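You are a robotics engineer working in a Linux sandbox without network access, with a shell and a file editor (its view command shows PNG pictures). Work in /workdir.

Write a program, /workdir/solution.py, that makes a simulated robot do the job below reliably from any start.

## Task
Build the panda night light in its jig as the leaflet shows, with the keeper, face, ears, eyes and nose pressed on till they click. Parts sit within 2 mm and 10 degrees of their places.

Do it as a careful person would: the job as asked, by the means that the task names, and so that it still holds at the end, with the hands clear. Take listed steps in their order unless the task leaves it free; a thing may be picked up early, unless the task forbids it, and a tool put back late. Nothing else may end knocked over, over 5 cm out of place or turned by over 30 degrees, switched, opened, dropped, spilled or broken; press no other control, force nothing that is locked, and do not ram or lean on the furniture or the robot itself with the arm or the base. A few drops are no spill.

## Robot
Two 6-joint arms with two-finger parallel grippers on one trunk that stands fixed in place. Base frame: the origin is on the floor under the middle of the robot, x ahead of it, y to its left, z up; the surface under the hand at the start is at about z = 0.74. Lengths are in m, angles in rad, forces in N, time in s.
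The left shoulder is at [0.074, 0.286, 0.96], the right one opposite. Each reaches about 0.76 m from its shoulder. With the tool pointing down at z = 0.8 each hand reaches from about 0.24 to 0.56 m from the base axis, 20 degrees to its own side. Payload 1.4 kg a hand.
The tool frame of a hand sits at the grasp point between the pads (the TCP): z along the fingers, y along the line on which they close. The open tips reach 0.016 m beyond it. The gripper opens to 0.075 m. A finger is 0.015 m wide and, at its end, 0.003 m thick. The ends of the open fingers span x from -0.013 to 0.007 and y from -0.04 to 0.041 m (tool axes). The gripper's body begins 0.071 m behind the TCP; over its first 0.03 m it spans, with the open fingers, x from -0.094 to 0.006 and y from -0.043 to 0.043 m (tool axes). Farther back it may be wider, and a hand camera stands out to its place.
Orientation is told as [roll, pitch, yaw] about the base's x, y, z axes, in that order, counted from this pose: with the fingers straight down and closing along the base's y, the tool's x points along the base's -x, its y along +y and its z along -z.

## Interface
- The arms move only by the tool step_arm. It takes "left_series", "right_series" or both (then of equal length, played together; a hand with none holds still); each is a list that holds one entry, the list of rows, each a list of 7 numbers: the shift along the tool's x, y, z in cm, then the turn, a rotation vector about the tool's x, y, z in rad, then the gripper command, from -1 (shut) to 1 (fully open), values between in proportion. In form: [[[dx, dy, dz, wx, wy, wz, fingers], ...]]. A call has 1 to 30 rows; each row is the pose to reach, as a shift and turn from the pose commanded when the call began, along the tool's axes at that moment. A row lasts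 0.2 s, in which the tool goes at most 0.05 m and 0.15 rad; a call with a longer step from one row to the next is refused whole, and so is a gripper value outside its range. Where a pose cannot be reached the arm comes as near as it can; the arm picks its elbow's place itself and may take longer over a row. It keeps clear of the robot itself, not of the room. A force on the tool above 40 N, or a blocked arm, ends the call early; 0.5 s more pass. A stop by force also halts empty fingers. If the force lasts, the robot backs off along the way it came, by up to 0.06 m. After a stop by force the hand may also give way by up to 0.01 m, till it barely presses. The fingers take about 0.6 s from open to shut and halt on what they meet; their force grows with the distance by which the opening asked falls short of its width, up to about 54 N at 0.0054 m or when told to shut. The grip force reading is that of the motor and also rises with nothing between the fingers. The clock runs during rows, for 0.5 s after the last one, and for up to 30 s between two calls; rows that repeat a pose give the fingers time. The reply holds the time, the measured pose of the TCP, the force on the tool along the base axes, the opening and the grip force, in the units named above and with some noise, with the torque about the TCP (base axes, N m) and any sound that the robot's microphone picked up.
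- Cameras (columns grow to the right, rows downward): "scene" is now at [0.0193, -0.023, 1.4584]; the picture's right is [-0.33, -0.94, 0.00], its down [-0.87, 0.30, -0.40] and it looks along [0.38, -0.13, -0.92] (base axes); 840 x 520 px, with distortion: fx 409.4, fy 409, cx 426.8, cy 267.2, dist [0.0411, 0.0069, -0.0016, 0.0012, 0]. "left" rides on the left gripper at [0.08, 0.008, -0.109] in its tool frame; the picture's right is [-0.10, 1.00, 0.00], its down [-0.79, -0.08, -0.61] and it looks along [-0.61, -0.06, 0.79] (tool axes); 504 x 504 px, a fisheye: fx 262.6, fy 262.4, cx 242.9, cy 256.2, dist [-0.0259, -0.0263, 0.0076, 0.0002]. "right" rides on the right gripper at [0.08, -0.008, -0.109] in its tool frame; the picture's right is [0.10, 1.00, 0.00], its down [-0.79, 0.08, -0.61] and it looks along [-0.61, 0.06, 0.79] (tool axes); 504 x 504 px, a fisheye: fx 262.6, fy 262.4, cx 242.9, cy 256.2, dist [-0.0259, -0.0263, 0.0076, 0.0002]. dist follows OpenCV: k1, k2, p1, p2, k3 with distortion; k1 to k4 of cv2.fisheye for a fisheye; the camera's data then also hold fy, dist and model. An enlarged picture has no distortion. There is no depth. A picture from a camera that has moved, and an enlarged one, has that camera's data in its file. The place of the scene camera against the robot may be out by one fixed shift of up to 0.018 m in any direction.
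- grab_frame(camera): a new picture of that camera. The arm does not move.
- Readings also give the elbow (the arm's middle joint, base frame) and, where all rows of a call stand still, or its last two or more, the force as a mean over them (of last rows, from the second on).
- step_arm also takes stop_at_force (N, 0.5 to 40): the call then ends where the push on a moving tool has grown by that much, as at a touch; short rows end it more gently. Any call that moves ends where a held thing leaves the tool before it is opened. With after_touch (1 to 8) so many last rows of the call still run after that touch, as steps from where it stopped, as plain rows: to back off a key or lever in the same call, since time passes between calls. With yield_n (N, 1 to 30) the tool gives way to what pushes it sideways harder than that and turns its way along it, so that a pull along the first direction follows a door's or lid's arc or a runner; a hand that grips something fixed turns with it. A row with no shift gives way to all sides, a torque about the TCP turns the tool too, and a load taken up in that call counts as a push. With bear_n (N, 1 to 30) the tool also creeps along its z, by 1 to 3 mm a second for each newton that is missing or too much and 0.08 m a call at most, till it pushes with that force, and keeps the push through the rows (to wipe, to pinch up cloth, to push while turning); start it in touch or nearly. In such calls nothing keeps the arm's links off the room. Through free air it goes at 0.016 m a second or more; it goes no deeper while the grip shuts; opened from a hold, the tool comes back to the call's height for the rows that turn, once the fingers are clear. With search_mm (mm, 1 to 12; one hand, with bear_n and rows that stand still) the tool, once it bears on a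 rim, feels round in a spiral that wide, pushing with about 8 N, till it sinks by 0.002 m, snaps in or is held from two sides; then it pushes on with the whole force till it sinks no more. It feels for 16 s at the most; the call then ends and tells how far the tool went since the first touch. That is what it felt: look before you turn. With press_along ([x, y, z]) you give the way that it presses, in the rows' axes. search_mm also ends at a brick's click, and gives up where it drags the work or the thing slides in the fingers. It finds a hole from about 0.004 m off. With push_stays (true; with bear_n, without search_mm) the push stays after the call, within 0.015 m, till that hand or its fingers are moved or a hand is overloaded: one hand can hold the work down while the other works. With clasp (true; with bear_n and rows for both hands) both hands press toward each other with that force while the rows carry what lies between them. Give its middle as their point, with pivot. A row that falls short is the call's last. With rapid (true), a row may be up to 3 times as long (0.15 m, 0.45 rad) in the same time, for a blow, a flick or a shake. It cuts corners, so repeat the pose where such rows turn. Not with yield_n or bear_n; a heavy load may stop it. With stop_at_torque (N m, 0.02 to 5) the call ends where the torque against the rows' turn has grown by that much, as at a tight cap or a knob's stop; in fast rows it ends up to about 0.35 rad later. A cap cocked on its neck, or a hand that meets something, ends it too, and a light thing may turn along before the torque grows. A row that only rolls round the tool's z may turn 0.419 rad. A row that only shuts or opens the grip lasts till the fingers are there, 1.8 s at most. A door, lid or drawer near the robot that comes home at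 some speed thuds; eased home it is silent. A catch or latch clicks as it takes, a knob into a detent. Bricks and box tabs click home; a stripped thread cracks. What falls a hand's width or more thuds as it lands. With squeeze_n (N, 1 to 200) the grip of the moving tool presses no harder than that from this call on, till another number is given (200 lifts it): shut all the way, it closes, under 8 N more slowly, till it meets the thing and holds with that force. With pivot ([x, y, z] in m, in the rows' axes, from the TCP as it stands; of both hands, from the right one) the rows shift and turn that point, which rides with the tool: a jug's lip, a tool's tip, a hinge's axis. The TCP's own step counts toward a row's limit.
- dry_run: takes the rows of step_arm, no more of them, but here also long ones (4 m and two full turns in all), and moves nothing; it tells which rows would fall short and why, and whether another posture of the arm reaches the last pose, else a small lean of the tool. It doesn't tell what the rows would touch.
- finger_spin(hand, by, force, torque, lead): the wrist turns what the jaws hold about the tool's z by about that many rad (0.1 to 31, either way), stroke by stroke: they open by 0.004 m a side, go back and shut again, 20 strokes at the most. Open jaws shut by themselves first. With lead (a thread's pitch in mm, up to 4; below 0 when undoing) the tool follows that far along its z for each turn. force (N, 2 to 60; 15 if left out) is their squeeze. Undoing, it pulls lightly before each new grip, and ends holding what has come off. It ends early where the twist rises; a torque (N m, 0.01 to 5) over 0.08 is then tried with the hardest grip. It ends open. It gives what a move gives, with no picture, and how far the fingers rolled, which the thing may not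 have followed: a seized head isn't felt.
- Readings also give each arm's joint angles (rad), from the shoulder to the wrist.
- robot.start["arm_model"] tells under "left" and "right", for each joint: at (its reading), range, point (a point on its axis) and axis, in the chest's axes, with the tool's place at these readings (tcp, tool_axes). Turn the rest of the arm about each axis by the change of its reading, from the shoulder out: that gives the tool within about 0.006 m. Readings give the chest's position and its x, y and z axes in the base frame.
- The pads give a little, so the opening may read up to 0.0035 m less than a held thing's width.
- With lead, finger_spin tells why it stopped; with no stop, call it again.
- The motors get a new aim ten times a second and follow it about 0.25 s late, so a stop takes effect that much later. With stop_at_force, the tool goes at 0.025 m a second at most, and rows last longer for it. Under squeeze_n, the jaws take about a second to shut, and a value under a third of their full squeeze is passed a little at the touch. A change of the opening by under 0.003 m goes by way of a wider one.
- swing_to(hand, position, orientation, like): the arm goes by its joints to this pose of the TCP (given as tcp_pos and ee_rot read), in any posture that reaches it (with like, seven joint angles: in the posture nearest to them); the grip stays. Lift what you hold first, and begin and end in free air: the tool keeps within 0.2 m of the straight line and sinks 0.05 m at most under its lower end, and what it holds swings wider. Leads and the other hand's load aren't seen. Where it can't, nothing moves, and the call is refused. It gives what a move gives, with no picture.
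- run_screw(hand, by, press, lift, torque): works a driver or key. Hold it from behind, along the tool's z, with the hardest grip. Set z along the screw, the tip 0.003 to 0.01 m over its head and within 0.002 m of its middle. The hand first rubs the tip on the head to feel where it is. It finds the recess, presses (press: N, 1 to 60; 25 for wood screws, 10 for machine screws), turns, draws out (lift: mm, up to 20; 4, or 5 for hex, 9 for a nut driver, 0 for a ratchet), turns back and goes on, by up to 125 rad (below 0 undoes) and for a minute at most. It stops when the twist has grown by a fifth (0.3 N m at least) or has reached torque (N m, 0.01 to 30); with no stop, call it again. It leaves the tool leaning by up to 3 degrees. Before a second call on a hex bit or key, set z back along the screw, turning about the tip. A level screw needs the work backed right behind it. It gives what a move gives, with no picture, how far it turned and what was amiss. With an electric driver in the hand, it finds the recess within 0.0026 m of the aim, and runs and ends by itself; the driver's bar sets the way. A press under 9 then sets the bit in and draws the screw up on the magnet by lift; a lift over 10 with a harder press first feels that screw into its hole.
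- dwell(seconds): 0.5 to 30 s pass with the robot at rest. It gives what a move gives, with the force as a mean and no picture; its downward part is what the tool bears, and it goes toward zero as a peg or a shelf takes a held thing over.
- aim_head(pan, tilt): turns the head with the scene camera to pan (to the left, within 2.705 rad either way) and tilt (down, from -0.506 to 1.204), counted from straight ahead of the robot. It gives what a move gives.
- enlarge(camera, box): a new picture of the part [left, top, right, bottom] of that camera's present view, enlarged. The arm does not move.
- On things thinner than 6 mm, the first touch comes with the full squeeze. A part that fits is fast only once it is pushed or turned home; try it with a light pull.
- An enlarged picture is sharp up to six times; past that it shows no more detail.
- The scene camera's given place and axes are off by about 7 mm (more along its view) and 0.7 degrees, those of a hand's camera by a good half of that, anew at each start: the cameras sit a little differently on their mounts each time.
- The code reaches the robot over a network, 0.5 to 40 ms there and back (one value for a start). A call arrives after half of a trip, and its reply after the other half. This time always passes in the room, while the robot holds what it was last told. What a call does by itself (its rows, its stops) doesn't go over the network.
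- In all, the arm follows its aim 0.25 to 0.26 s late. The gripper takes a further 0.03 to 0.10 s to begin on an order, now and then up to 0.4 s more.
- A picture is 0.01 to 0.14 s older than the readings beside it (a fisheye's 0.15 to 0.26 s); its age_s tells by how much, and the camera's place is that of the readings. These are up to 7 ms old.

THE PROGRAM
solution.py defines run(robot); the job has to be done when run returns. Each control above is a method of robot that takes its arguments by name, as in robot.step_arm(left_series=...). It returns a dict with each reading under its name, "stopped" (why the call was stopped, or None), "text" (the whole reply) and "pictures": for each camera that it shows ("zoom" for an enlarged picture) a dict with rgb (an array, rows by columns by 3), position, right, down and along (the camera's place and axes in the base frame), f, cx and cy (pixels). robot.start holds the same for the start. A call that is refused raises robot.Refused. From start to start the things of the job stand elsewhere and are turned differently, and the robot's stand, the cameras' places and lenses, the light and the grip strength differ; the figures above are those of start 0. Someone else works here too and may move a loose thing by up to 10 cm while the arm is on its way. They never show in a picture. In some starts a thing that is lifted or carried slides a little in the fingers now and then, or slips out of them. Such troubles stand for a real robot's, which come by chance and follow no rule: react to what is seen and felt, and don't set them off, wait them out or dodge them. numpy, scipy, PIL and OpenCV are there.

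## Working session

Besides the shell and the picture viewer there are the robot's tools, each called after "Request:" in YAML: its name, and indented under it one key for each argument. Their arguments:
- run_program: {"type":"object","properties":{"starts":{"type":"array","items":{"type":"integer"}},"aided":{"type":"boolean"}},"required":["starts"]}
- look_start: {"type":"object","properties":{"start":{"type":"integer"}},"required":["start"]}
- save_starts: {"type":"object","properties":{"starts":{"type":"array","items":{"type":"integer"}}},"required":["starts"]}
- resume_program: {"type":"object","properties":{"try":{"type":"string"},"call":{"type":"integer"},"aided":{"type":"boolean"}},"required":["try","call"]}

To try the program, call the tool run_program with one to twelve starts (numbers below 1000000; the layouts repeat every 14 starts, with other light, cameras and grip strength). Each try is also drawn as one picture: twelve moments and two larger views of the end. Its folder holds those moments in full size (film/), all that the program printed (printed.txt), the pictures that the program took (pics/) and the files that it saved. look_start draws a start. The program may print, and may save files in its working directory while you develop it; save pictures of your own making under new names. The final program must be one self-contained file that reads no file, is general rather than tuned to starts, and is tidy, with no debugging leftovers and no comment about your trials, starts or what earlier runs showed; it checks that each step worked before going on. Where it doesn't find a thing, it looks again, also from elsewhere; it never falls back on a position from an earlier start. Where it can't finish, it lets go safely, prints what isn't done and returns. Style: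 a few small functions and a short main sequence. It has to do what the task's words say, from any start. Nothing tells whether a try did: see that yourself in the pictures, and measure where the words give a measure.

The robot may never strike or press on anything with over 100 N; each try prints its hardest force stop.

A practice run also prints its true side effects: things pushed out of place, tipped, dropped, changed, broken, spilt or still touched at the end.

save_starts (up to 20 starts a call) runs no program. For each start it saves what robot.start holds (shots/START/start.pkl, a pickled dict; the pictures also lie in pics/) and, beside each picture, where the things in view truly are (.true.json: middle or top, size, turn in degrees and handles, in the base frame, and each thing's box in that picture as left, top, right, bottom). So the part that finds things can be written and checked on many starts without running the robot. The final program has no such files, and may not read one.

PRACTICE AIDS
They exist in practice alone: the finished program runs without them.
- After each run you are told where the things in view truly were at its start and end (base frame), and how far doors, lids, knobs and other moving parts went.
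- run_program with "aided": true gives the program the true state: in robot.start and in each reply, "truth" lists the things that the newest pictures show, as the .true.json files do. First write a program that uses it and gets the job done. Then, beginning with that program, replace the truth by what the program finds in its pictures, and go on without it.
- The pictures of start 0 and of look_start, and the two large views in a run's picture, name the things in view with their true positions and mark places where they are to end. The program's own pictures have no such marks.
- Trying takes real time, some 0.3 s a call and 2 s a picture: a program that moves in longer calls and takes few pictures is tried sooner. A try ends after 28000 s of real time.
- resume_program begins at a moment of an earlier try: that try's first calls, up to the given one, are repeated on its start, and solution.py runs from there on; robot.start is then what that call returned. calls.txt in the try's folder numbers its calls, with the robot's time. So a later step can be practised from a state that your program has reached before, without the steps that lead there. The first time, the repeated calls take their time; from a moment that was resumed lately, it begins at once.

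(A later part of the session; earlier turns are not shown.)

```bash
cd /workdir && cat src/e_bench.py src/f_plan.py
```

```text
# ---------------------------------------------------------------- the bench

# Upright prisms in the jig's frame (mm): middle x and y, half sizes, corner radius, top, turn.
TABLE, MAT = -32, -20
FITTINGS = [(-35, 0, 100, 220, 8, MAT, 0), (0, 0, 42, 52, 0, 0, 0), (0, 0, 28, 36, 26, 2.8, 0),
            (0, 0, 42.4, 17, 0, 2.8, 0), (10, 115, 11.4, 31.5, 0, -1.4, 0), (-70, 130, 22, 18, 0, -12, 0),
            (-57, -135, 12, 75, 0, -12, 0), (-112, -80, 14, 45, 0, -12, 0),
            *((36.4 * s, 0, 6, 17, 0, 6.2, 0) for s in BOTH), *((0, 44.35 * s, 15, 6, 0, 6.2, 0) for s in BOTH),
            *((33.3, 34.5 * s, 8, 8, 8, 14.4, 0) for s in BOTH), *((0, 22 * s, 4, 4, 4, 15.5, 0) for s in BOTH),
            *((0, 22 * s, 2, 2, 2, 21, 0) for s in BOTH), *((25.5 * s, 0, 2, 3, 0, 19, 0) for s in BOTH),
            *((0, 33.5 * s, 3, 2, 0, 19, 0) for s in BOTH),
            *((x, y, 1.5, 4.5, 1.5, 14.5, np.arctan2(y / 36.7 ** 2, x / 28.6 ** 2))
              for x, y, _ in oval(28.6, 36.7, 0, power=2.36, n=24) / MM)]
FACE_PRISMS = [(0, 0, 30 - inset, 38 - inset, 29 - inset, top, 0) for inset, top in ((0, 26.5), (1.3, 29), (3, 30.4))]
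NEIGHBOURS = [(0, 650, 135, 400, 0, -18, 0), (0, 670, 135, 400, 0, 62, 0),
              (-20, -675, 130, 400, 0, -10, 0), (-20, -730, 130, 400, 0, 20, 0)]
PLATE = (62, 0, 106, 440, 0, 876, 0)  # the robot's own shoulder plate, in the base frame


def beside(prism, points):
    """How far points lie outside a prism's ground plan."""
    x, y, a, b, r, _, yaw = prism
    p = (points[..., 0] - x + 1j * (points[..., 1] - y)) * np.exp(-1j * yaw)
    u, v = abs(p.real) - a + r, abs(p.imag) - b + r
    return np.hypot(np.maximum(u, 0), np.maximum(v, 0)) + np.minimum(np.maximum(u, v), 0) - r


def apart(prism, points):
    """How far points lie from a prism."""
    out, up = beside(prism, points), points[..., 2] - prism[5]
    return np.where((out > 0) & (up > 0), np.hypot(out, up), np.maximum(out, up))


def brush(size):
    return cv2.getStructuringElement(cv2.MORPH_ELLIPSE, (size, size))


def hand_balls():
    """Balls that fill the hand (mm): middle, radius, and which finger carries each."""
    balls = []
    for z in (14.8, 12.5, 9.5, 6, 1, -5, -12, -21, -32, -44, -56):
        front, back, thick = (np.interp(-z, [-f[0] for f in FINGER], [f[i] for f in FINGER]) for i in (1, 2, 3))
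        for x, r in ((front - thick / 2, thick / 2), ((front + back) / 2, thick / 2.5), (back + 1, thick / 4)):
            balls += [(x, r * s, z, r + 0.03 * (15 - z), s) for s in BOTH]
    balls += [(x, y, -79, 19, 0) for x in (-81, -55, -30, -7) for y in (-30, 0, 30)]
    balls += [(-44, 0, -112, 42, 0), (86, 0, -118, 29, 0), (50, 0, -115, 18, 0), (20, 0, -112, 18, 0),
              *((x, 14 * s, -58, 15, s) for x in (-4, -84) for s in BOTH)]
    return np.array(balls)


BALLS = hand_balls()
RADII = np.r_[BALLS[:, 3], 48, 48, 48, 48]


def hand_at(T, gap):
    return carry(T, BALLS[:, :3] * MM + np.multiply.outer(np.multiply.outer(gap, BALLS[:, 4]), Y) / 2)


def limb_at(arm, T, gap):
    """The hand's balls, and four more for the wrist and the forearm."""
    wrist = carry(T, np.array([-44, 0, -166]) * MM)
    side = unit(np.cross(Z, wrist - arm.chain.point[0]))
    out = unit(np.cross(T[..., :3, 2], side))
    top = wrist + np.cross(out, side) * 0.074
    more = [wrist, (wrist + top) / 2 + out * 0.046, top, top + np.cross(Z, side) * 0.08 + Z * 0.045]
    return np.concatenate([hand_at(T, gap), np.stack(more, -2)], -2)


class Bench:
    """What stands where: the jig with its board, the leaflet, the robot's own plate and the parts."""

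    def __init__(self, jig, leaflet):
        self.jig, self.leaflet, self.built, self.loose = jig, leaflet, [], []
        L = inv(jig) @ leaflet
        yaw = rotvec(L[:3, :3])[2]
        self.backdrop = [(*carry(L, X * (0.1 + h * 0.58))[:2] / MM, 100, 210, 0, TABLE + h / MM + 20, yaw)
                         for h in np.arange(0, 0.26, 0.02)]
        self.place_plate(np.zeros(3))

    def place_plate(self, shift):
        x, y, top = carry(inv(self.jig), np.array([0.062, 0, 0.87]) + shift) / MM
        self.plate = (x, y, 100, 440, 0, top, -rotvec(self.jig[:3, :3])[2])

    def prism(self, kind, T):
        corners = carry(inv(self.jig) @ T, kind.shape.corners) / MM
        (x, y), (a, b), yaw = cv2.minAreaRect(np.float32(corners[:, :2]))
        boxy = kind in (BLADES, KEEPERS)
        return x, y, a / 2, b / 2, 0 if boxy else min(a, b) * 0.48, corners[:, 2].max(), yaw * DEG

    def solid(self):
        built = [self.prism(kind, T) for kind, T in self.built if kind is not FACES]
        return FITTINGS + built + FACE_PRISMS * self.has(FACES)

    def ground(self, points):
        """The height of what lies under points."""
        local = carry(inv(self.jig), np.reshape(points, (-1, 3))) / MM
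        tops = [np.where(beside(p, local) < 0, p[5], TABLE) for p in self.solid()]
        return self.jig[2, 3] + np.max(tops, 0) * MM

    def dropped(self, shape, T):
        """The pose lowered or raised till the shape touches the ground; in a holder, its peg sinks in."""
        sunk = T[2, 2] > 0.95 and self.ground(T[:3, 3]) > self.jig[2, 3] + (MAT + 3) * MM
        points = carry(T, shape.points[(shape.points[:, 2] > -0.1 * MM) | (not sunk)][::5])
        return pose(Z * (self.ground(points) - points[:, 2]).max()) @ T

    def clearance(self, points, radii, skip=None, most=20):
        """How far (mm) each set of balls stays from everything but the loose part at `skip`.
        Loose parts are not known so surely, so they count as touched at worst."""
        shape, loose = points.shape[:-1], self.others(skip)
        points, radii = carry(inv(self.jig), points.reshape(-1, 3)) / MM, np.broadcast_to(radii, shape).ravel()
        low = points[:, 2] - radii
        room, near = np.minimum(low - TABLE, most), np.arange(len(low))
        for prism in sorted(self.solid() + NEIGHBOURS + self.backdrop + loose + [self.plate], key=lambda p: -p[5]):
            near = near[low[near] < prism[5] + most]
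            reach = np.hypot(*prism[2:4]) + most + radii[near]
            i = near[(abs(points[near, 0] - prism[0]) < reach) & (abs(points[near, 1] - prism[1]) < reach)]
            room[i] = np.minimum(room[i], np.maximum(apart(prism, points[i]) - radii[i], -0.7 if prism in loose else -99))
        return room.reshape(shape).min(-1)

    def others(self, skip):
        return [p for p in self.loose if skip is None or beside(p, carry(inv(self.jig), skip) / MM) > 3]

    def has(self, kind):
        return any(built is kind for built, _ in self.built)

    def covers(self):
        built = [(kind.shape, T) for kind, T in self.built]
        return [(HOLLOW_JIG, self.jig), (HOLDERS, self.jig), (LEAFLET, self.leaflet), *built]

    def blobs(self, view):
        """Patches of the parts' paints on and round the board, as (paint, place, area in mm2)."""
        xs, ys = np.arange(-215, 190.), np.arange(-380, 340.)
        points = carry(self.jig, grid(xs, ys, [MAT + 5]) * MM)
        u = view.pixels(points).reshape(len(xs), len(ys), 2)
        inside = ((u > 0) & (u < view.image.shape[1::-1])).all(-1)
        plan, found = sample(cv2.GaussianBlur(view.image, (0, 0), 0.7), u), []
        near = grid(span(3, 3), span(3, 3), [0]) * MM
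        for paint, crack, thin in (("black", 5, 7), ("pink", 1, 3), ("orange", 3, 7), ("gold", 5, 3), ("green", 7, 9)):
            raw, built = painted(plan, paint) & inside, [(k.shape, T) for k, T in self.built if k.paint == paint]
            raw[raw] = View(view.picture, view.camera).shows(points[raw.ravel()], built)
            mask = cv2.morphologyEx(np.uint8(raw), cv2.MORPH_CLOSE, brush(crack))
            for contour in cv2.findContours(mask, cv2.RETR_LIST, cv2.CHAIN_APPROX_NONE)[0]:
                if cv2.contourArea(contour) < 300:
                    cv2.drawContours(mask, [cv2.convexHull(contour)], 0, 1, -1)
            mask = cv2.morphologyEx(mask, cv2.MORPH_OPEN, brush(thin))
            _, labels, stats, middles = cv2.connectedComponentsWithStats(mask)
            solid = np.bincount(labels.ravel(), raw.ravel()) / stats[:, 4] > (0.6 if paint == "black" else 0.3)
            for area, (j, i) in zip(stats[1:, 4][solid[1:]], middles[1:][solid[1:]]):
                point = carry(self.jig, np.array([xs[0] + i, ys[0] + j, MAT + 5]) * MM)
                ours = min(beside(p, np.array([xs[0] + i, ys[0] + j])) for p in NEIGHBOURS) > -8
                fair = 8 < area < (3000 if paint == "green" else 900) and xs[0] + i > -174
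                if ours and fair and view.shows(point + near, [(LEAFLET, self.leaflet)]).all():
                    ray = view.camera[:3, 3] - point
                    line = point + np.arange(45, -12, -1)[:, None] * MM * ray / ray[2]
                    found.append((paint, line[np.argmax(line[:, 2] < self.ground(line) + 7 * MM)], area))
        return found

    def identify(self, view, kind, point, across):
        """How well a loose part of this kind near a point matches a view at best, and its pose then."""
        shape, covers, tries = kind.shape, self.covers(), []
        blur = max(shape.radius / 12, 1.5 / view.scale(pose(point)))
        ray = (point - view.camera[:3, 3]) / (point - view.camera[:3, 3])[2]
        shifts = grid(span(across, blur * 0.9), span(across, blur * 0.9), [0])
        for R in kind.lies():
            T = pose(point - carry(R, shape.middle)) @ R
            T = pose(ray * (self.dropped(shape, T) - T)[2, 3]) @ T
            score, T = view.sweep(shape, T, shifts, blur, covers[1:2], kind.paint)
            if not any(k is kind and norm((T - seat)[:3, 3]) < 5 * MM for k, seat in self.built):
                tries.append((score * (1.15 if kind.slope(T)[0] < DEG else 1), T))
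        fits = [fit for _, T in sorted(tries, key=lambda t: -t[0])[:10] for fit in self.refine(view, kind, T, covers)]
        return max(fits, key=lambda f: f[0], default=(0, pose(point)))

    def refine(self, view, kind, T, covers):
        """Fits a part on the ground, as it lies of itself and as it might lean on something."""
        T = view.fit(kind.shape, T, spread(5, 7, 12, 12), covers=covers, reaches=(3, 2, 1.4, 1, 0.7))[1]
        slope, level = kind.slope(T)
        for T, give, odds in [(level, 0.3, 1)] * int(slope < 25 * DEG) + [(T, 6, 0.85)] * int(slope > 6 * DEG):
            ray, nearby = T[:3, 3] - view.camera[:3, 3], pose(np.array([0 * X, X, -X, Y, -Y]) * 4 * MM) @ T
            height = min(((self.dropped(kind.shape, near) - T)[2, 3] for near in nearby), key=abs)
            prior = pose(ray / ray[2] * height) @ T if abs(height) < 5 * MM else T
            T = view.fit(kind.shape, T, spread(3, 1.5, give, 6), prior, covers, reaches=(1.4, *FINE))[1]
            yield view.match(kind, T, covers) * odds * (1 if abs(height) < 5 * MM else 0.9), T


# ---------------------------------------------------------------- planning

Move = namedtuple("Move", "cost arm part hand width end way")


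def headroom(arm, q, gap):
    """How far (mm) a hand is reckoned to be from the shoulder plate; the robot lets it go no nearer."""
    return (apart(PLATE, limb_at(arm, arm.chain.forward(q), gap) / MM) - RADII).min(-1)


def pose_costs(bench, arm, poses, gaps, target, skip=None, wish=3, least=-0.75):
    """How ill each pose of the hand suits: limits of the arm, things in the way, lean, and a poor view."""
    shape, T = poses.shape[:-2], poses.reshape(-1, 4, 4)
    gaps, target = np.broadcast_to(gaps, shape).ravel(), np.broadcast_to(target, (*shape, 3)).reshape(-1, 3)
    lean = np.arccos(np.clip(-T[:, 2, 2], -1, 1))
    costs, i = np.full(len(T), np.inf), np.flatnonzero((lean < 56 * DEG) & (abs(T[:, 2, 1]) < 0.6))
    if len(i):
        q, room = arm.joints(T[i])
        room = np.minimum(room, arm.joints(lifted(T[i], 30 * MM))[1])
        i, q, room = (a[room > 0.03] for a in (i, q, room))
    if len(i):
        clear = bench.clearance(limb_at(arm, T[i], gaps[i]), RADII, skip, wish)
        clear = np.minimum(clear, headroom(arm, q, gaps[i]))
        i, room, clear = (a[clear > least] for a in (i, room, clear))
    if len(i):
        sight = unit(carry(T[i], arm.mount[:3, 3]) - target[i])
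        line = target[i, None] + sight[:, None] * np.geomspace(0.012, 0.13, 12)[:, None]
        costs[i] = ((np.maximum(0.25 - room, 0) / 0.1) ** 2 + (2.5 - 2.5 * clear / wish) ** 2 + (lean[i] / 0.5) ** 2
                    + 5 * (bench.clearance(line, 0, skip, 1) < 0) + (np.maximum(0.6 - sight[:, 2], 0) / 0.3) ** 2)
    return costs.reshape(shape)


def stances(away, rolls=(-20, 0, 20)):
    """Poses of a hand that points at the origin from some way off."""
    yaw, pitch, roll = grid(span(179, 15), np.arange(-30, 46, 7.5), rolls).T * DEG
    return turn(Z, yaw) @ turn(-Y, pitch) @ turn(X, roll) @ pose(R=DOWN) @ pose((0, 0, -away))


def cheapest(costs, what):
    if np.isinf(np.min(costs)):
        raise Trouble("no way to " + what)
    return np.unravel_index(np.argmin(costs), np.shape(costs))


def vantage(bench, arms, point, away, seen=(), slant=48):
    """An arm and a pose of its hand to see a point slantwise, from a side it was not yet seen from."""
    T = pose(point) @ stances(away) @ spot(-8, 0, 0)
    sight = unit(carry(T, arms[0].mount[:3, 3]) - point)
    taste = ((np.arccos(sight[:, 2]) - slant * DEG) / (12 * DEG)) ** 2
    for eye in seen:
        taste += 12 * np.exp(-(norm(sight - unit(eye - point), axis=1) / 0.55) ** 2)
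    a, i = cheapest([pose_costs(bench, arm, T, 0.075, point, point, 14, 2) + taste for arm in arms], "look there")
    return arms[a], T[i]


def outlooks(bench, arm):
    """Joint angles, with the hand all over the board, at which its camera sees the jig."""
    places = carry(bench.jig, grid((-140, -40, 60), span(200, 100), [65]) * MM)
    T = (pose(places)[:, None] @ stances(0)).reshape(-1, 4, 4)
    jig = carry(inv(T @ arm.mount), bench.jig[:3, 3])
    T = T[(unit(jig)[:, 2] > 0.8) & (unit(jig)[:, 1] < 0.12) & (abs(norm(jig, axis=1) - 0.22) < 0.07)]
    return arm.joints(T[pose_costs(bench, arm, T, 0.075, carry(bench.jig, Z * 0.02), wish=20) < 3])[0]


def hold_costs(bench, arms, kind, poses, play, skip, least=-0.75):
    """The cost of each grasp (last axis) of a part in each pose, for each arm (first axis)."""
    middles = carry(poses, kind.shape.middle)[:, None] + Z * 2 * MM
    hands = poses[:, None] @ kind.grasps
    costs = [pose_costs(bench, arm, hands, kind.widths + play, middles, skip, least=least) for arm in arms]
    return np.array(costs) + 4 * (1 - kind.holds) ** 2


def free_places(bench, kind, skip):
    """A few places well inside the mat, with the most room round them."""
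    points = carry(bench.jig, grid(np.arange(-100, 35, 10), span(185, 10), [MAT]) * MM)
    local = carry(inv(bench.jig), points) / MM
    others = FITTINGS[1:] + bench.others(skip) + [bench.plate]
    room, places = np.min([beside(p, local) - (p[5] - MAT) / 3 for p in others], 0), []
    while not places or len(places) < 4 and room.max() > kind.shape.radius / MM:
        places.append(points[room.argmax()])
        room[norm(points - places[-1], axis=1) < 0.05] = -np.inf
    return places


def resting(bench, kind, place, tilts):
    """Poses of a part that touches the mat at a place: for each tilt, each way round and each half turn."""
    level = [pose(-place) @ bench.dropped(kind.shape, pose(place - carry(R, kind.shape.middle) * [1, 1, 0]) @ R)
             for R in tilts]
    halves = kind.spins[::max(1, len(kind.spins) // 2)]
    return pose(place) @ turn(Z, np.arange(0, 360, 24) * DEG)[:, None] @ np.array(level)[:, None, None] @ halves


def plan_drop(bench, arm):
    """Where to lay down what a hand holds."""
    kind, held = arm.load
    tilts = [pose(R=(arm.tool() @ held)[:3, :3]), *kind.tilts]
    ends = np.reshape([resting(bench, kind, place, tilts) for place in free_places(bench, kind, None)], (-1, 4, 4))
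    costs = pose_costs(bench, arm, ends @ inv(held), arm.gap + 5 * MM, ends[:, :3, 3] + Z * 0.01) - 3 * ends[:, 2, 2]
    return ends[cheapest(costs, f"lay the {kind.name} down")]


def plan_regrasps(bench, arms, kind, T, value):
    """Poses on the mat where a part can be let go, and for each grasp the cost from there on to its seat."""
    skip, upright = carry(T, kind.shape.middle), kind.tilts[:, 2, 2]
    use = np.flatnonzero(upright > min(T[2, 2], upright[0]) - 0.2)
    ends = np.array([resting(bench, kind, place, kind.tilts[use]) for place in free_places(bench, kind, skip)])
    costs = np.concatenate([hold_costs(bench, arms, kind, at.reshape(-1, 4, 4), 5 * MM, skip) for at in ends], 1)
    falls = np.searchsorted(use, kind.falls[use])
    for _ in range(3):
        onward = (costs + value[:, None]).min((0, 2)).reshape(ends.shape[:4]).min(3, keepdims=True)
        via = costs + np.broadcast_to(onward[:, falls], ends.shape[:4]).reshape(-1, 1) + 7
        value = np.minimum(value, via.min(1))
    return ends.reshape(-1, 4, 4), via


def plan_drag(bench, arms, kind, T, value):
    """How to draw a part with the shut fingers to where it can be gripped."""
    middle, top = carry(T, kind.shape.middle), carry(T, kind.shape.corners).max(0)[2]
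    shifts = np.concatenate([turn(Z, span(179, 30) * DEG)[:, :3, 0] * far for far in (0.018, 0.032, 0.05)])
    skin = carry(T, kind.shape.points[::7]) + Z * 2 * MM
    room = np.min([bench.clearance(skin + k * shifts[:, None], 0, middle) for k in (0.3, 0.65, 1)], 0)
    fine = ((room > min(bench.clearance(skin, 0, middle), 1) - 0.5) & (shifts[:, 0] > -0.01)
            & (bench.ground(middle + 1.3 * shifts) == bench.ground(middle)))
    hands, options = pose([*middle[:2], top]) @ stances(0.016), []
    starts = np.array([pose_costs(bench, arm, hands, 0, middle, middle) for arm in arms])
    for shift in shifts[fine]:
        there = hold_costs(bench, arms, kind, pose(shift) @ T @ kind.spins, 9 * MM, middle)
        costs = starts + [pose_costs(bench, arm, pose(shift) @ hands, 0, middle + shift, middle) for arm in arms]
        a, i = np.unravel_index(costs.argmin(), costs.shape)
        cost = costs[a, i] + (there.min(1) + value).min() + norm(shift) / 0.02 + (10 if kind is FACES else 30)
        options.append(Move(cost, arms[a], T, hands[i], 0, pose(shift) @ T, "drag"))
    return options


def plan_move(bench, arms, kind, T, seat, failed=()):
    """The next move of a part: straight to its seat if one grasp suits both ends; else to a place on the mat
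    where it lies more nearly upright or more freely."""
    skip, parts, ends = carry(T, kind.shape.middle), T @ kind.spins, seat @ kind.spins
    take, put = hold_costs(bench, arms, kind, parts, 6 * MM, skip), hold_costs(bench, arms, kind, ends, 4 * MM, skip, 0.5)
    for hand in failed:
        take += 4 * np.exp(-4 * norm((parts[:, None] @ kind.grasps - hand)[..., :3, :3], axis=(2, 3)) ** 2)
    lowest = (hand_at(kind.grasps, kind.widths)[..., 2] - BALLS[:, 3] * MM)[:, BALLS[:, 2] > -25].min(1)
    put[..., (lowest < kind.foot + 0.7 * MM) | (kind.widths > kind.widest)] = np.inf
    if (take.min(1) + put.min(1)).min() > 14:
        places, via = plan_regrasps(bench, arms, kind, T, put.min(1))
        ends, put = np.concatenate([ends, places]), np.concatenate([put, via], 1)
    costs = take.min(1) + put.min(1)
    a, g = np.unravel_index(costs.argmin(), costs.shape)
    i, j = take[a, :, g].argmin(), put[a, :, g].argmin()
    options = [Move(costs[a, g], arms[a], parts[i], parts[i] @ kind.grasps[g], kind.widths[g], ends[j],
                    "seat" if j < len(parts) else "mat")]
    if take[a, i, g] > 11:
        options += plan_drag(bench, arms, kind, T, put.min(1))
    return options[cheapest([move.cost for move in options], f"take the {kind.name}")[0]]


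def plan_press(bench, arms, kind, seat):
    """An arm, a pose of its hand and the gap of its fingers for pressing a part home with the fingertips.
    An ear's tab has nothing under it, so there the second fingertip holds the face down."""
    top = carry(seat, Z * kind.shape.corners[:, 2].max())
    hands, gap = pose(top) @ stances(0.016), 0
    if kind is EARS:
        face = carry(bench.jig @ FACE_SEAT, Z * FACE_SOLID[:, 2].max())
        y = unit(top - face)
        x = unit(np.cross(Z, y))
        bridge, gap = pose((top + face) / 2, np.c_[x, y, np.cross(x, y)]), norm(top - face) - 2.4 * MM
        hands = np.concatenate([bridge @ turn(Z, a) @ turn(Y, span(45, 5) * DEG) @ spot(0, 0, -16) for a in (0, np.pi)])
    hands = hands @ pose(X * np.clip(hands[:, 2, :1] * 30, -4, 5) * MM)  # a leaning tip touches with its corner
    a, i = cheapest([pose_costs(bench, arm, lifted(hands, 4 * MM), gap, top + Z * 2 * MM) for arm in arms],
                    f"press the {kind.name} home")
    return arms[a], hands[i], gap


def route(bench, arm, q):
    """Waypoints to joint angles that keep the hand, and what it holds, clear of things."""
    ends, best = (arm.tool(arm.aim), arm.tool(q)), (-np.inf, [])
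    kind, held = arm.load or (None, np.eye(4))
    middle, radius = (kind.shape.middle, kind.shape.radius) if kind else (np.zeros(3), 0)
    for lift in (0, 0.015, 0.03, 0.05, 0.08, 0.12, 0.17):
        top = max(T[2, 3] for T in ends)
        raised = [arm.joints(pose(Z * min(lift + top - T[2, 3], 2 * lift)) @ T)[0] for T in ends]
        way = np.linspace(*raised, 25)
        T = arm.tool(way)
        balls = np.concatenate([limb_at(arm, T, arm.opening), carry(T @ held, middle)[:, None]], 1)
        clear = bench.clearance(balls, np.r_[RADII, radius / MM], most=22)
        clear = np.minimum(clear, headroom(arm, way, arm.opening))
        far = np.minimum(*(norm((T - E)[:, :2, 3], axis=1) for E in ends))
        margin = (clear - np.minimum(22, 6 + 600 * far)).min()
        best = max(best, (margin, raised + [q]), key=lambda b: b[0])
        if margin >= 0:
            break
    return best[1]
```

```bash
cd /workdir && cat src/g_job.py
```

```text
# ---------------------------------------------------------------- looking round

LOOKOUTS = [(-150, -20), (60, -30), (-150, -220), (-150, 170), (40, -220), (60, 190), (-60, -90), (-60, 70)]
PUSHES = (14, 18, 22, 25)  # N


def is_seated(kind, part, seat, ray):
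    """Whether a part is in its seat; along the line of sight a picture tells less than across it."""
    off = diff(part, seat)
    return (norm(np.cross(off[:3], ray)) < (2.2 if kind.snaps else 1.4) * MM and off[2] < 3.5 * MM
            and norm(off[3:]) * kind.shape.radius < 2.4 * MM)


def miss(kind, part, seat):
    """How far a part's lowest point is from the mouth of its seat."""
    tip = Z * kind.shape.corners[:, 2].min()
    return carry(part, tip) - carry(seat, tip + Z * kind.entry)


def misjudged(off, ray):
    """The error along the line of sight that makes a touching part seem off the surface."""
    return ray * np.clip(off[2] * ray[2] / (ray[2] ** 2 + 0.07), -3.5 * MM, 3.5 * MM)


class Job:
    def __init__(self, robot):
        self.robot = Listener(robot)
        self.arms = [Arm(self.robot, side) for side in ("left", "right")]
        for arm in self.arms:
            arm.swing(self.home(arm))
        self.find_bench()
        self.survey()
        for arm in self.arms:
            self.calibrate(arm)

    def home(self, arm):
        return arm.chain.inverse(pose((0.2, 0.4 if arm.side == "left" else -0.4, 1.02), DOWN))[0]

    def other(self, arm):
        return self.arms[arm is self.arms[0]]

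    def travel(self, arm, q):
        """Moves an arm clear of things, once the other one is out of its way."""
        self.retire(self.other(arm))
        self.follow(arm, q)

    def follow(self, arm, q):
        arm.play(np.repeat(route(self.bench, arm, q), 2, axis=0), 0.025 if arm.load else 0.04)

    def retire(self, arm):
        if norm(arm.aim - self.home(arm)) > 0.01:
            self.follow(arm, self.home(arm))
            arm.swing(self.home(arm))

    def park(self):
        for arm in self.arms:
            self.retire(arm)

    def scene(self, point, radius):
        picture = enlarge(self.robot, "scene", self.lens, carry(inv(self.eye), point), radius)
        return View(picture, self.eye)

    def find_bench(self):
        """Finds the jig and the leaflet; from here on, the jig sets the frame in which all is placed."""
        for pan in (0, 0.3, -0.3):
            self.robot.aim_head(pan=pan, tilt=0.98)
            self.lens = self.robot.grab_frame(camera="scene")["pictures"]["scene"]
            self.eye = camera_pose(self.lens)
            whole, shifts = View(self.lens, self.eye), grid(span(0.22, 0.004), span(0.28, 0.004), [0])
            T = max((whole.sweep(JIG, pose((0.44, 0, 0.772)) @ turn(Z, a * DEG), shifts, 4 * MM)
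                     for a in span(24, 12)), key=lambda s: s[0])[1]
            view = self.scene(T[:3, 3], 0.08)
            T = view.sweep(JIG, T, view.around(T, 10 * MM, 24 * MM, MM), 2 * MM)[1]
            share, T = view.fit(JIG, T, spread(10, 15, 1, 6), reaches=(3, 3, 2, 2, 1.4, 1, 0.7, 0.5, 0.5))
            if share > 0.5:
                break
        else:
            raise Trouble("the jig is not to be seen")
        jig = pose(T[:3, 3]) @ turn(Z, rotvec(T[:3, :3])[2])
        self.eye = whole.camera = jig @ inv(T) @ self.eye
        shifts = grid(span(0.08, 0.004), span(0.1, 0.005), [0])
        leaflet = max((whole.sweep(LEAFLET, jig @ spot(150, 0, TABLE) @ turn(Z, a * DEG), shifts, 6 * MM)
                       for a in span(12, 2)), key=lambda s: s[0])[1]
        self.bench = Bench(jig, leaflet)
        say('jig', share, mm(diff(T, np.eye(4))))

    def calibrate(self, arm):
        """Finds the fingertips in the hand's camera, then learns the arm's errors from views of the jig."""
        jig, seen, been, good = self.bench.jig, [], [], 0
        for _ in range(11):
            if good:
                q = outlooks(self.bench, arm)
                q = q[cdist(q, been, "seuclidean", V=[0.25, 0.25, 0.25, 1, 1, 3]).min(1).argmax()]
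            else:
                q = arm.joints(vantage(self.bench, [arm], carry(jig, Z * 0.01), 0.085, seen)[1])[0]
            seen, been = seen + [carry(arm.tool(q), arm.mount[:3, 3])], been + [q]
            try:
                self.travel(arm, q)
            except Trouble as trouble:
                say('TROUBLE', trouble)
                self.retire(arm)
                continue
            if not good:
                self.find_fingers(arm)
            view, wide = arm.look(jig[:3, 3], 0.095), 1.2 if good > 2 else 2.5
            shifts = view.around(jig, 14 * MM * wide, 10 * MM * wide, 1.5 * MM)
            T = max((view.sweep(JIG, jig @ turn(Z, a * DEG), shifts, 2.5 * MM) for a in span(2 * wide, 4)),
                    key=lambda s: s[0])[1]
            share, T = view.fit(JIG, T, spread(20, 20, 5, 5), reaches=(4, 3, 3, 2, 2, 1.4, 1, 0.7, 0.5, 0.35, 0.25))
            say('cal', arm.side, round(share, 2), mm(diff(T, jig)))
            if share > 0.52:
                arm.learn(T, jig)
                good += 1
            if good == 7:
                break
        if good < 4:
            raise Trouble(f"the {arm.side} hand's camera does not find the jig")
        q = arm.chain.inverse(pose((0.22, 0, 0.85), DOWN))[0]
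        self.bench.place_plate(diff(arm.tool(q), arm.chain.forward(q))[:3])
        say(arm.error * 1e3, self.bench.plate)

    def find_fingers(self, arm):
        view = View(arm.look(carry(arm.tool(), Z * 0.008), 0.058).picture, arm.mount)
        tips, T = fingers(arm.gap, FINGER[:5]), np.eye(4)
        T = view.sweep(tips, T, view.around(T, 11 * MM, 12 * MM, 0.6 * MM), 0.8 * MM)[1]
        share, T = view.fit(tips, T, spread(5, 5, 0.01, 0.01), reaches=(1, 0.7, 0.5, 0.35, 0.25))
        say('fingers', share, T[:3, 3] / MM); show('fingers', view, [(tips, T)])
        if share > 0.5:
            arm.mount = pose(-T[:3, 3]) @ arm.mount

    def survey(self):
        """Clears the view and lists the loose parts that the head's camera sees."""
        self.park()
        self.bench.loose = []
        return self.sightings(self.scene(carry(self.bench.jig, np.array([-10, -20, MAT]) * MM), 0.21))

    def scan(self, place):
        """Lists more loose parts, which a hand's camera sees round a place."""
        point = carry(self.bench.jig, np.array([*place, MAT]) * MM)
        arm, T = vantage(self.bench, self.arms, point, 0.11, slant=25)
        arm.opening = 0.075
        self.travel(arm, arm.joints(T)[0])
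        view = arm.look(point, 0.17)
        show('scan', view, [(JIG, self.bench.jig)])
        return self.sightings(view)

    def sightings(self, view):
        """Notes the parts in a view that are not known yet; returns them as (paint, place, area)."""
        bench, found = self.bench, []
        for paint, point, area in sorted(bench.blobs(view), key=lambda b: b[2]):
            local = carry(inv(bench.jig), point) / MM
            if any(beside(p, local) < 3 for p in bench.loose):
                continue
            if paint == "pink" and area < 60:
                if not bench.has(FACES):
                    match, T = bench.identify(view, FACES, point, 0.032)
                    if match > 0.45:
                        found.append(("white", carry(T, FACE.middle), FACES.area))
                        bench.loose.append(bench.prism(FACES, T))
            elif area > 25:
                top = (bench.ground(point)[0] - bench.jig[2, 3]) / MM + {"gold": 9, "green": 12}.get(paint, 17)
                found.append((paint, point, area))
                if beside(FITTINGS[2], local) > 0:
                    bench.loose.append((*local[:2], *[np.sqrt(area / np.pi)] * 3, top, 0))
        say('seen', *[f"{p}{(carry(inv(bench.jig), q)[:2] / MM).round().astype(int).tolist()}{a}" for p, q, a in found])
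        return found

    def watch(self, point, radius, seen=(), slant=48):
        """A close view of a place from one of the hands."""
        arm, T = vantage(self.bench, self.arms, point, 0.028 + radius * 0.6, seen, slant)
        arm.opening = 0.075
        self.travel(arm, arm.joints(T)[0])
        return arm.look(point, radius)

    def inspect(self, kind, point):
        """The pose of a part of this kind near a point, or None if there is none."""
        seen, best = [], (0.58, None)
        for _ in range(3):
            view = self.watch(point, kind.shape.radius + 0.022, seen)
            seen.append(view.camera[:3, 3])
            alike = [EARS, EYES] if kind.paint == "black" else [kind]
            match, T, winner = max(((*self.bench.identify(view, k, point, 0.014), k) for k in alike), key=lambda f: f[0])
            say('inspect', winner.name, round(match, 2), (inv(self.bench.jig) @ T)[:3, 3] / MM, 'tilt', round(np.arccos(T[2, 2] * .99999) / DEG)); show('inspect', view, [(winner.shape, T, self.bench.covers())])
            if match > best[0]:
                best = match, T if winner is kind else None
            if match > 0.7 or match < 0.2 or len(seen) > 1 and best[0] <= 0.58:
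                break
        return best[1]

    def find(self, kind):
        """Looks for a part with the head's camera, then with the hands' cameras from all round."""
        for place in [None, *LOOKOUTS]:
            found = [s for s in (self.scan(place) if place else self.survey()) if s[0] == kind.paint]
            for _, point, _ in sorted(found, key=lambda s: abs(np.log(s[2] / kind.area))):
                T = self.inspect(kind, point)
                if T is not None:
                    return T
        raise Trouble(f"the {kind.name} is not to be found")

    # ------------------------------------------------------------ handling

    def opening(self, hand, width, skip, plays=(16, 12, 9, 7, 5, 3.5)):
        """The gap that leaves the fingers most room between a part and what stands round it."""
        gaps = np.minimum(width + np.array(plays) * MM, 0.075)
        clear = self.bench.clearance(hand_at(np.array([hand] * len(gaps)), gaps), BALLS[:, 3], skip)
        return gaps[np.argmax(np.minimum(clear, (gaps - width) / 2 / MM))]

    def arrive(self, arm, hand, above):
        """Brings a hand to rest above a pose, ready to come down on it."""
        arm.prepare(hand)
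        self.travel(arm, arm.joints(lifted(hand, above + STROKE))[0])
        arm.hover(lifted(hand, above), 1.2 * MM)

    def confirm(self, kind, move):
        """Looks again at a part from just above it; returns its pose as the hand's camera has it now."""
        covers, T = self.bench.covers(), move.part
        view = move.arm.look(carry(T, kind.shape.middle), kind.shape.radius + 0.016)
        near = view.sweep(kind.shape, T, view.around(T, 7 * MM, 3 * MM, 0.7 * MM), MM, covers, kind.paint)[1]
        now = view.fit(kind.shape, near, spread(2.5, 1.6, 1.5, 4), T, covers, FINE)[1]
        match = view.match(kind, now, covers)
        say('  pick', round(match, 2), mm(diff(now, T)), move.arm.opening); show('pick', view, [(kind.shape, now, covers)])
        if match < 0.42 or norm(diff(now, T)[3:]) > 12 * DEG:
            raise Trouble(f"the {kind.name} is not where it was")
        return now

    def pick(self, kind, move):
        arm, hand = move.arm, move.hand
        arm.opening = self.opening(hand, move.width, carry(move.part, kind.shape.middle))
        above = carry(move.part, kind.shape.corners)[:, 2].max() - carry(hand, Z * 0.016)[2] + 7 * MM
        self.arrive(arm, hand, above)
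        now = self.confirm(kind, move)
        hand = now @ inv(move.part) @ hand
        left = arm.descend(hand, free=False)[:3] @ hand[:3, :3]
        say('  left', left / MM)
        if (abs(left) > np.array([3, 3.5, 2.8]) * MM).any():
            arm.rise(above)
            raise Trouble(f"the fingers do not get round the {kind.name}")
        held = inv(hand) @ now
        held[[0, 2], 3] = (inv(arm.tool()) @ now)[[0, 2], 3]
        arm.relax()
        arm.grip(0, squeeze_n=45)
        arm.load = kind, held
        arm.rise(0.025)
        say('  gap', arm.gap, move.width, arm.reply[arm.side + '_gripper_force'])
        self.check_grip(move)

    def check_grip(self, move):
        if not -4 * MM < move.arm.gap - move.width < 2 * MM:
            raise Trouble("the part is not firmly between the fingers")

    def grasped(self, arm, view):
        """Notes how the held part lies in the fingers, also if it has slid; returns how well the view matches."""
        kind, held = arm.load
        close = View(view.picture, arm.mount, [(fingers(arm.gap + MM, FINGER), np.eye(4))])
        give = np.array([0.8 * MM, 0.5 * MM, 0.8 * MM, 0.7 * DEG, 3 * DEG, 0.7 * DEG])
        best, middle = close.fit(kind.shape, held, give, reaches=FINE)[1], pose(carry(held, kind.shape.middle))
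        match = close.match(kind, best)
        for pitch in (0, 8, -8, 16, -16):
            if match < 0.72:
                T = middle @ turn(Y, pitch * DEG) @ inv(middle) @ held
                shifts = close.around(T, 6.5 * MM, 0, 0.3 * MM)
                T = close.sweep(kind.shape, T, shifts[abs(shifts[:, 1]) < MM], 0.6 * MM, paint=kind.paint)[1]
                T = close.fit(kind.shape, T, give, reaches=FINE)[1]
                if close.match(kind, T) > max(0.5, match + 0.1):
                    best, match = T, close.match(kind, T)
        say('  held', round(match, 2), mm(diff(best, held)))
        arm.load = kind, best
        return match

    def seat_in(self, view, seat, covers):
        """Where a view shows the seat of a part."""
        jig, closed = self.bench.jig, self.bench.has(FACES)
        covers = [*covers, *((kind.shape, T) for kind, T in self.bench.built[5 if closed else 0:])]
        coarse, fine = (HEAD, HEAD) if closed else (JIG, SHELL)
        T = view.sweep(coarse, jig, view.around(jig, 7 * MM, 3 * MM, 0.7 * MM), 1.2 * MM, covers)[1]
        share, T = view.fit(coarse, T, spread(3, 3, 2.5 if closed else 1, 1.5), covers=covers)
        share2, T = view.fit(fine, T, spread(1, 0.5, 0.3, 1), covers=covers, reaches=FINE)
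        SEEN[:] = [(fine, T, covers)], [share, share2]
        if share < 0.3:
            show('lost', view, SEEN[0]); say('  lost', share, share2)
            raise Trouble("the work is not to be seen in the jig")
        return T @ inv(jig) @ seat

    def sight(self, kind, move, free=False):
        """Looks at the held part over the work: its pose, its seat, and the way to the camera."""
        arm = move.arm
        self.check_grip(move)
        view = arm.look((move.end[:3, 3] + carry(self.bench.jig, Z * 0.02)) / 2, 0.06 if kind is FACES else 0.05)
        if self.grasped(arm, view) < 0.42 and free:
            show('askew', view, [(kind.shape, arm.tool() @ arm.load[1])])
            raise Trouble(f"the {kind.name} is askew in the fingers")
        part = arm.tool() @ arm.load[1]
        seat = self.seat_in(view, move.end, [(kind.shape, part)])
        say('  sight', np.array(SEEN[1]), 'seat', mm(diff(seat, move.end)), 'part', mm(diff(part, seat))); show('sight', view, [(kind.shape, part)] + SEEN[0])
        return part, seat, unit(view.camera[:3, 3] - part[:3, 3])

    def entry(self, kind, move):
        """The pose of the hand at which the held part is about to enter its seat."""
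        return pose(Z * kind.entry) @ self.sight(kind, move, free=True)[1] @ inv(move.arm.load[1])

    def feel(self, kind, move):
        """Touches the held part's peg down on the face; returns by how much the camera misjudges its distance."""
        arm, inward = move.arm, (self.bench.jig - move.end)[:3, 3]
        move = move._replace(end=pose(inward * [0.5, 0.4, 0] + Z * 0.016) @ move.end)
        self.arrive(arm, pose(Z * kind.entry) @ move.end @ inv(arm.load[1]), 0.007)
        arm.descend(self.entry(kind, move), free=False, beyond=6 * MM)
        arm.relax()
        part, seat, ray = self.sight(kind, move)
        arm.rise(0.012)
        return misjudged(miss(kind, part, seat), ray)

    def insert(self, kind, move):
        """Sets the held part into its seat; after a miss, what the touch showed corrects the aim.
        An ear's tab tips under a push, so an ear is aimed better first and is only slipped in."""
        arm = move.arm
        shift = felt = self.feel(kind, move) if kind is EARS else np.zeros(3)
        self.arrive(arm, pose(shift + Z * kind.entry) @ move.end @ inv(arm.load[1]), 0.007)
        for k in range(12):
            if k % 4 == 0:
                entry = self.entry(kind, move)
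            hand = pose(shift) @ entry
            arm.descend(hand, free=False, beyond=4.5 * MM if kind is EARS else min(kind.entry + 4 * MM, 13 * MM))
            depth = (hand - arm.tool())[2, 3]
            if kind is BLADES and depth > 2.6 * MM:
                arm.slide(pose(-Z * (kind.entry + 3 * MM)) @ hand)
            if kind.push and (kind is not BLADES or depth > 2.6 * MM):
                arm.press(kind.push + k / 2)
            arm.relax()
            say('  PECK', k, 'depth %.1f %.1f' % (depth / MM, (hand - arm.tool())[2, 3] / MM), 'shift', shift / MM)
            if self.robot.clicks:
                return
            part, seat, ray = self.sight(kind, move)
            if is_seated(kind, pose(-felt) @ part, seat, ray):
                return arm.press(*PUSHES * (kind in (KEEPERS, FACES)))
            off = miss(kind, part, seat)
            if off[2] > -4 * MM:
                bias = misjudged(off, ray)
                shift = (shift - (off - bias) * (0.8 if k == 0 else 0.55)) * [1, 1, 0] + Z * bias[2]
            arm.rise(0.008 - off[2])
            if norm(shift[:2]) > 7 * MM:
                break
            if k % 4 == 3:
                arm.hover(pose(shift + Z * 0.007) @ entry, MM)
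        raise Trouble(f"the {kind.name} does not go in")

    def seat(self, kind, move):
        """Brings the held part to its seat and lets go of it there."""
        self.insert(kind, move)
        self.release(move.arm)

    def thumb(self, kind, seat):
        """Presses a part home with the fingertips."""
        arm, hand, gap = plan_press(self.bench, self.arms, kind, seat)
        arm.opening = gap
        self.arrive(arm, hand, 0.012)
        view = arm.look((seat[:3, 3] + carry(self.bench.jig, Z * 0.02)) / 2, 0.05)
        there = self.seat_in(view, seat, [(kind.shape, seat)])
        say('  thumb', arm.side, hand[:3, 2], mm(diff(there, seat))); show('thumb', view, [(kind.shape, there)] + SEEN[0])
        hand = pose((there - seat)[:3, 3]) @ hand
        left = arm.descend(hand, free=False, beyond=4 * MM)
        say('  left', left[:3] / MM)
        arm.press(10, *PUSHES, lever=(there - hand)[:3, 3] * [0.3, 0.3, 0])
        show('pressed', arm.look((seat[:3, 3] + carry(self.bench.jig, Z * 0.02)) / 2, 0.05), [(kind.shape, there)] + SEEN[0])
        arm.rise(0.025)

    def sits(self, kind, seat):
        """Whether a hand's camera shows a part in its seat."""
        view = self.watch(carry(seat, Z * 0.008), 0.05, slant=33)
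        there = self.seat_in(view, seat, [(kind.shape, seat)])
        covers = [(HOLLOW_JIG, there @ inv(seat) @ self.bench.jig)]
        near = view.sweep(kind.shape, there, view.around(there, 4 * MM, 0, 0.5 * MM), 0.8 * MM, covers, kind.paint)[1]
        T = view.fit(kind.shape, near, spread(2, 2, 3, 3), there, covers, FINE)[1]
        say('  sits', round(view.match(kind, T, covers), 2), mm(diff(T, there))); show('sits', view, [(kind.shape, T, covers)] + SEEN[0])
        return view.match(kind, T, covers) > 0.45 and is_seated(kind, T, there, unit(view.camera[:3, 3] - T[:3, 3]))

    def is_home(self, kind, move):
        """Whether a part has clicked or, if it is one that does not, lies in its seat."""
        for _ in range(3):
            if self.robot.clicks:
                return True
            if not self.sits(kind, move.end):
                return False
            if not kind.snaps:
                return True
            self.thumb(kind, move.end)
        return bool(self.robot.clicks)

    def drag(self, kind, move):
        """Draws a part over the bench with the shut fingers on its top."""
        arm = move.arm
        arm.opening = 0
        self.arrive(arm, move.hand, 0.012)
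        hand = pose((self.confirm(kind, move) - move.part)[:3, 3]) @ move.hand
        arm.descend(hand, free=False, beyond=0.005)
        goal = (arm.tool() + move.end - move.part)[:3, 3]
        for gain in (1.1, 1.6, 2):
            left = (goal - arm.tool()[:3, 3]) * [1, 1, 0]
            if norm(left) > 4 * MM:
                arm.slide(pose(left * gain) @ arm.tool(), 0.003, force=4)
                say('  dragged', mm(diff(arm.tool(), hand))[:3], mm(diff(move.end, move.part))[:3], arm.reply[arm.side + '_contact_force'])
        arm.relax()
        arm.rise(0.025)

    def release(self, arm):
        arm.relax()
        kind, held = arm.load
        arm.grip(self.opening(arm.tool(), arm.gap + MM, carry(arm.tool() @ held, kind.shape.middle), (6, 4.5, 3)))
        arm.load = None
        arm.rise(0.025)

    def set_down(self, arm, end):
        hand = end @ inv(arm.load[1])
        self.arrive(arm, hand, 0.007)
        arm.descend(lifted(hand, -0.001), free=False)
        self.release(arm)

    def recover(self):
        """After a trouble: takes both hands back, which makes their aim sure again, and lays down what they hold."""
        for arm in self.arms:
            if arm.load and (self.robot.clicks or arm.gap < MM):
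                self.release(arm)
            elif arm.load:
                arm.rise(0.025)
            self.retire(arm)
            if arm.load:
                self.set_down(arm, plan_drop(self.bench, arm))

    def perform(self, kind, move):
        """Makes one move; returns where the part lies then, if that is on the bench."""
        if move.way == "drag":
            self.drag(kind, move)
        else:
            self.pick(kind, move)
            if move.way == "seat":
                return self.seat(kind, move)
            self.set_down(move.arm, move.end)
        return self.inspect(kind, carry(move.end, kind.shape.middle))

    def install(self, kind, place):
        """Brings a part to its seat, by way of the mat where it has to be turned upright."""
        seat, T, move, failed, troubled, self.robot.clicks = self.bench.jig @ place, None, None, [], False, 0
        for _ in range(12):
            try:
                if troubled:
                    self.recover()
                troubled = False
                if move and move.way == "seat" and self.is_home(kind, move):
                    say('DONE', kind.name, self.robot.clicks, move.arm.reply['time'])
                    return self.bench.built.append((kind, seat))
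                move = plan_move(self.bench, self.arms, kind, self.find(kind) if T is None else T, seat, failed)
                say('PLAN', kind.name, round(move.cost, 1), move.arm.side, move.way, 'lean', np.arccos(-.99999 * np.array([move.hand[2, 2], (move.end @ inv(move.part) @ move.hand)[2, 2]])) / DEG, 'grip', (inv(move.hand) @ move.part)[:3, 3] / MM, move.width, 'endtilt', round(np.arccos(move.end[2, 2] * .99999) / DEG), 't', move.arm.reply['time'])
                T = self.perform(kind, move)
            except Trouble as trouble:
                say('TROUBLE', trouble)
                T, failed, troubled = None, failed + [move.hand if move else np.eye(4)], True
            if len(failed) > 3: break
        raise Trouble(f"the {kind.name} is not in")
```

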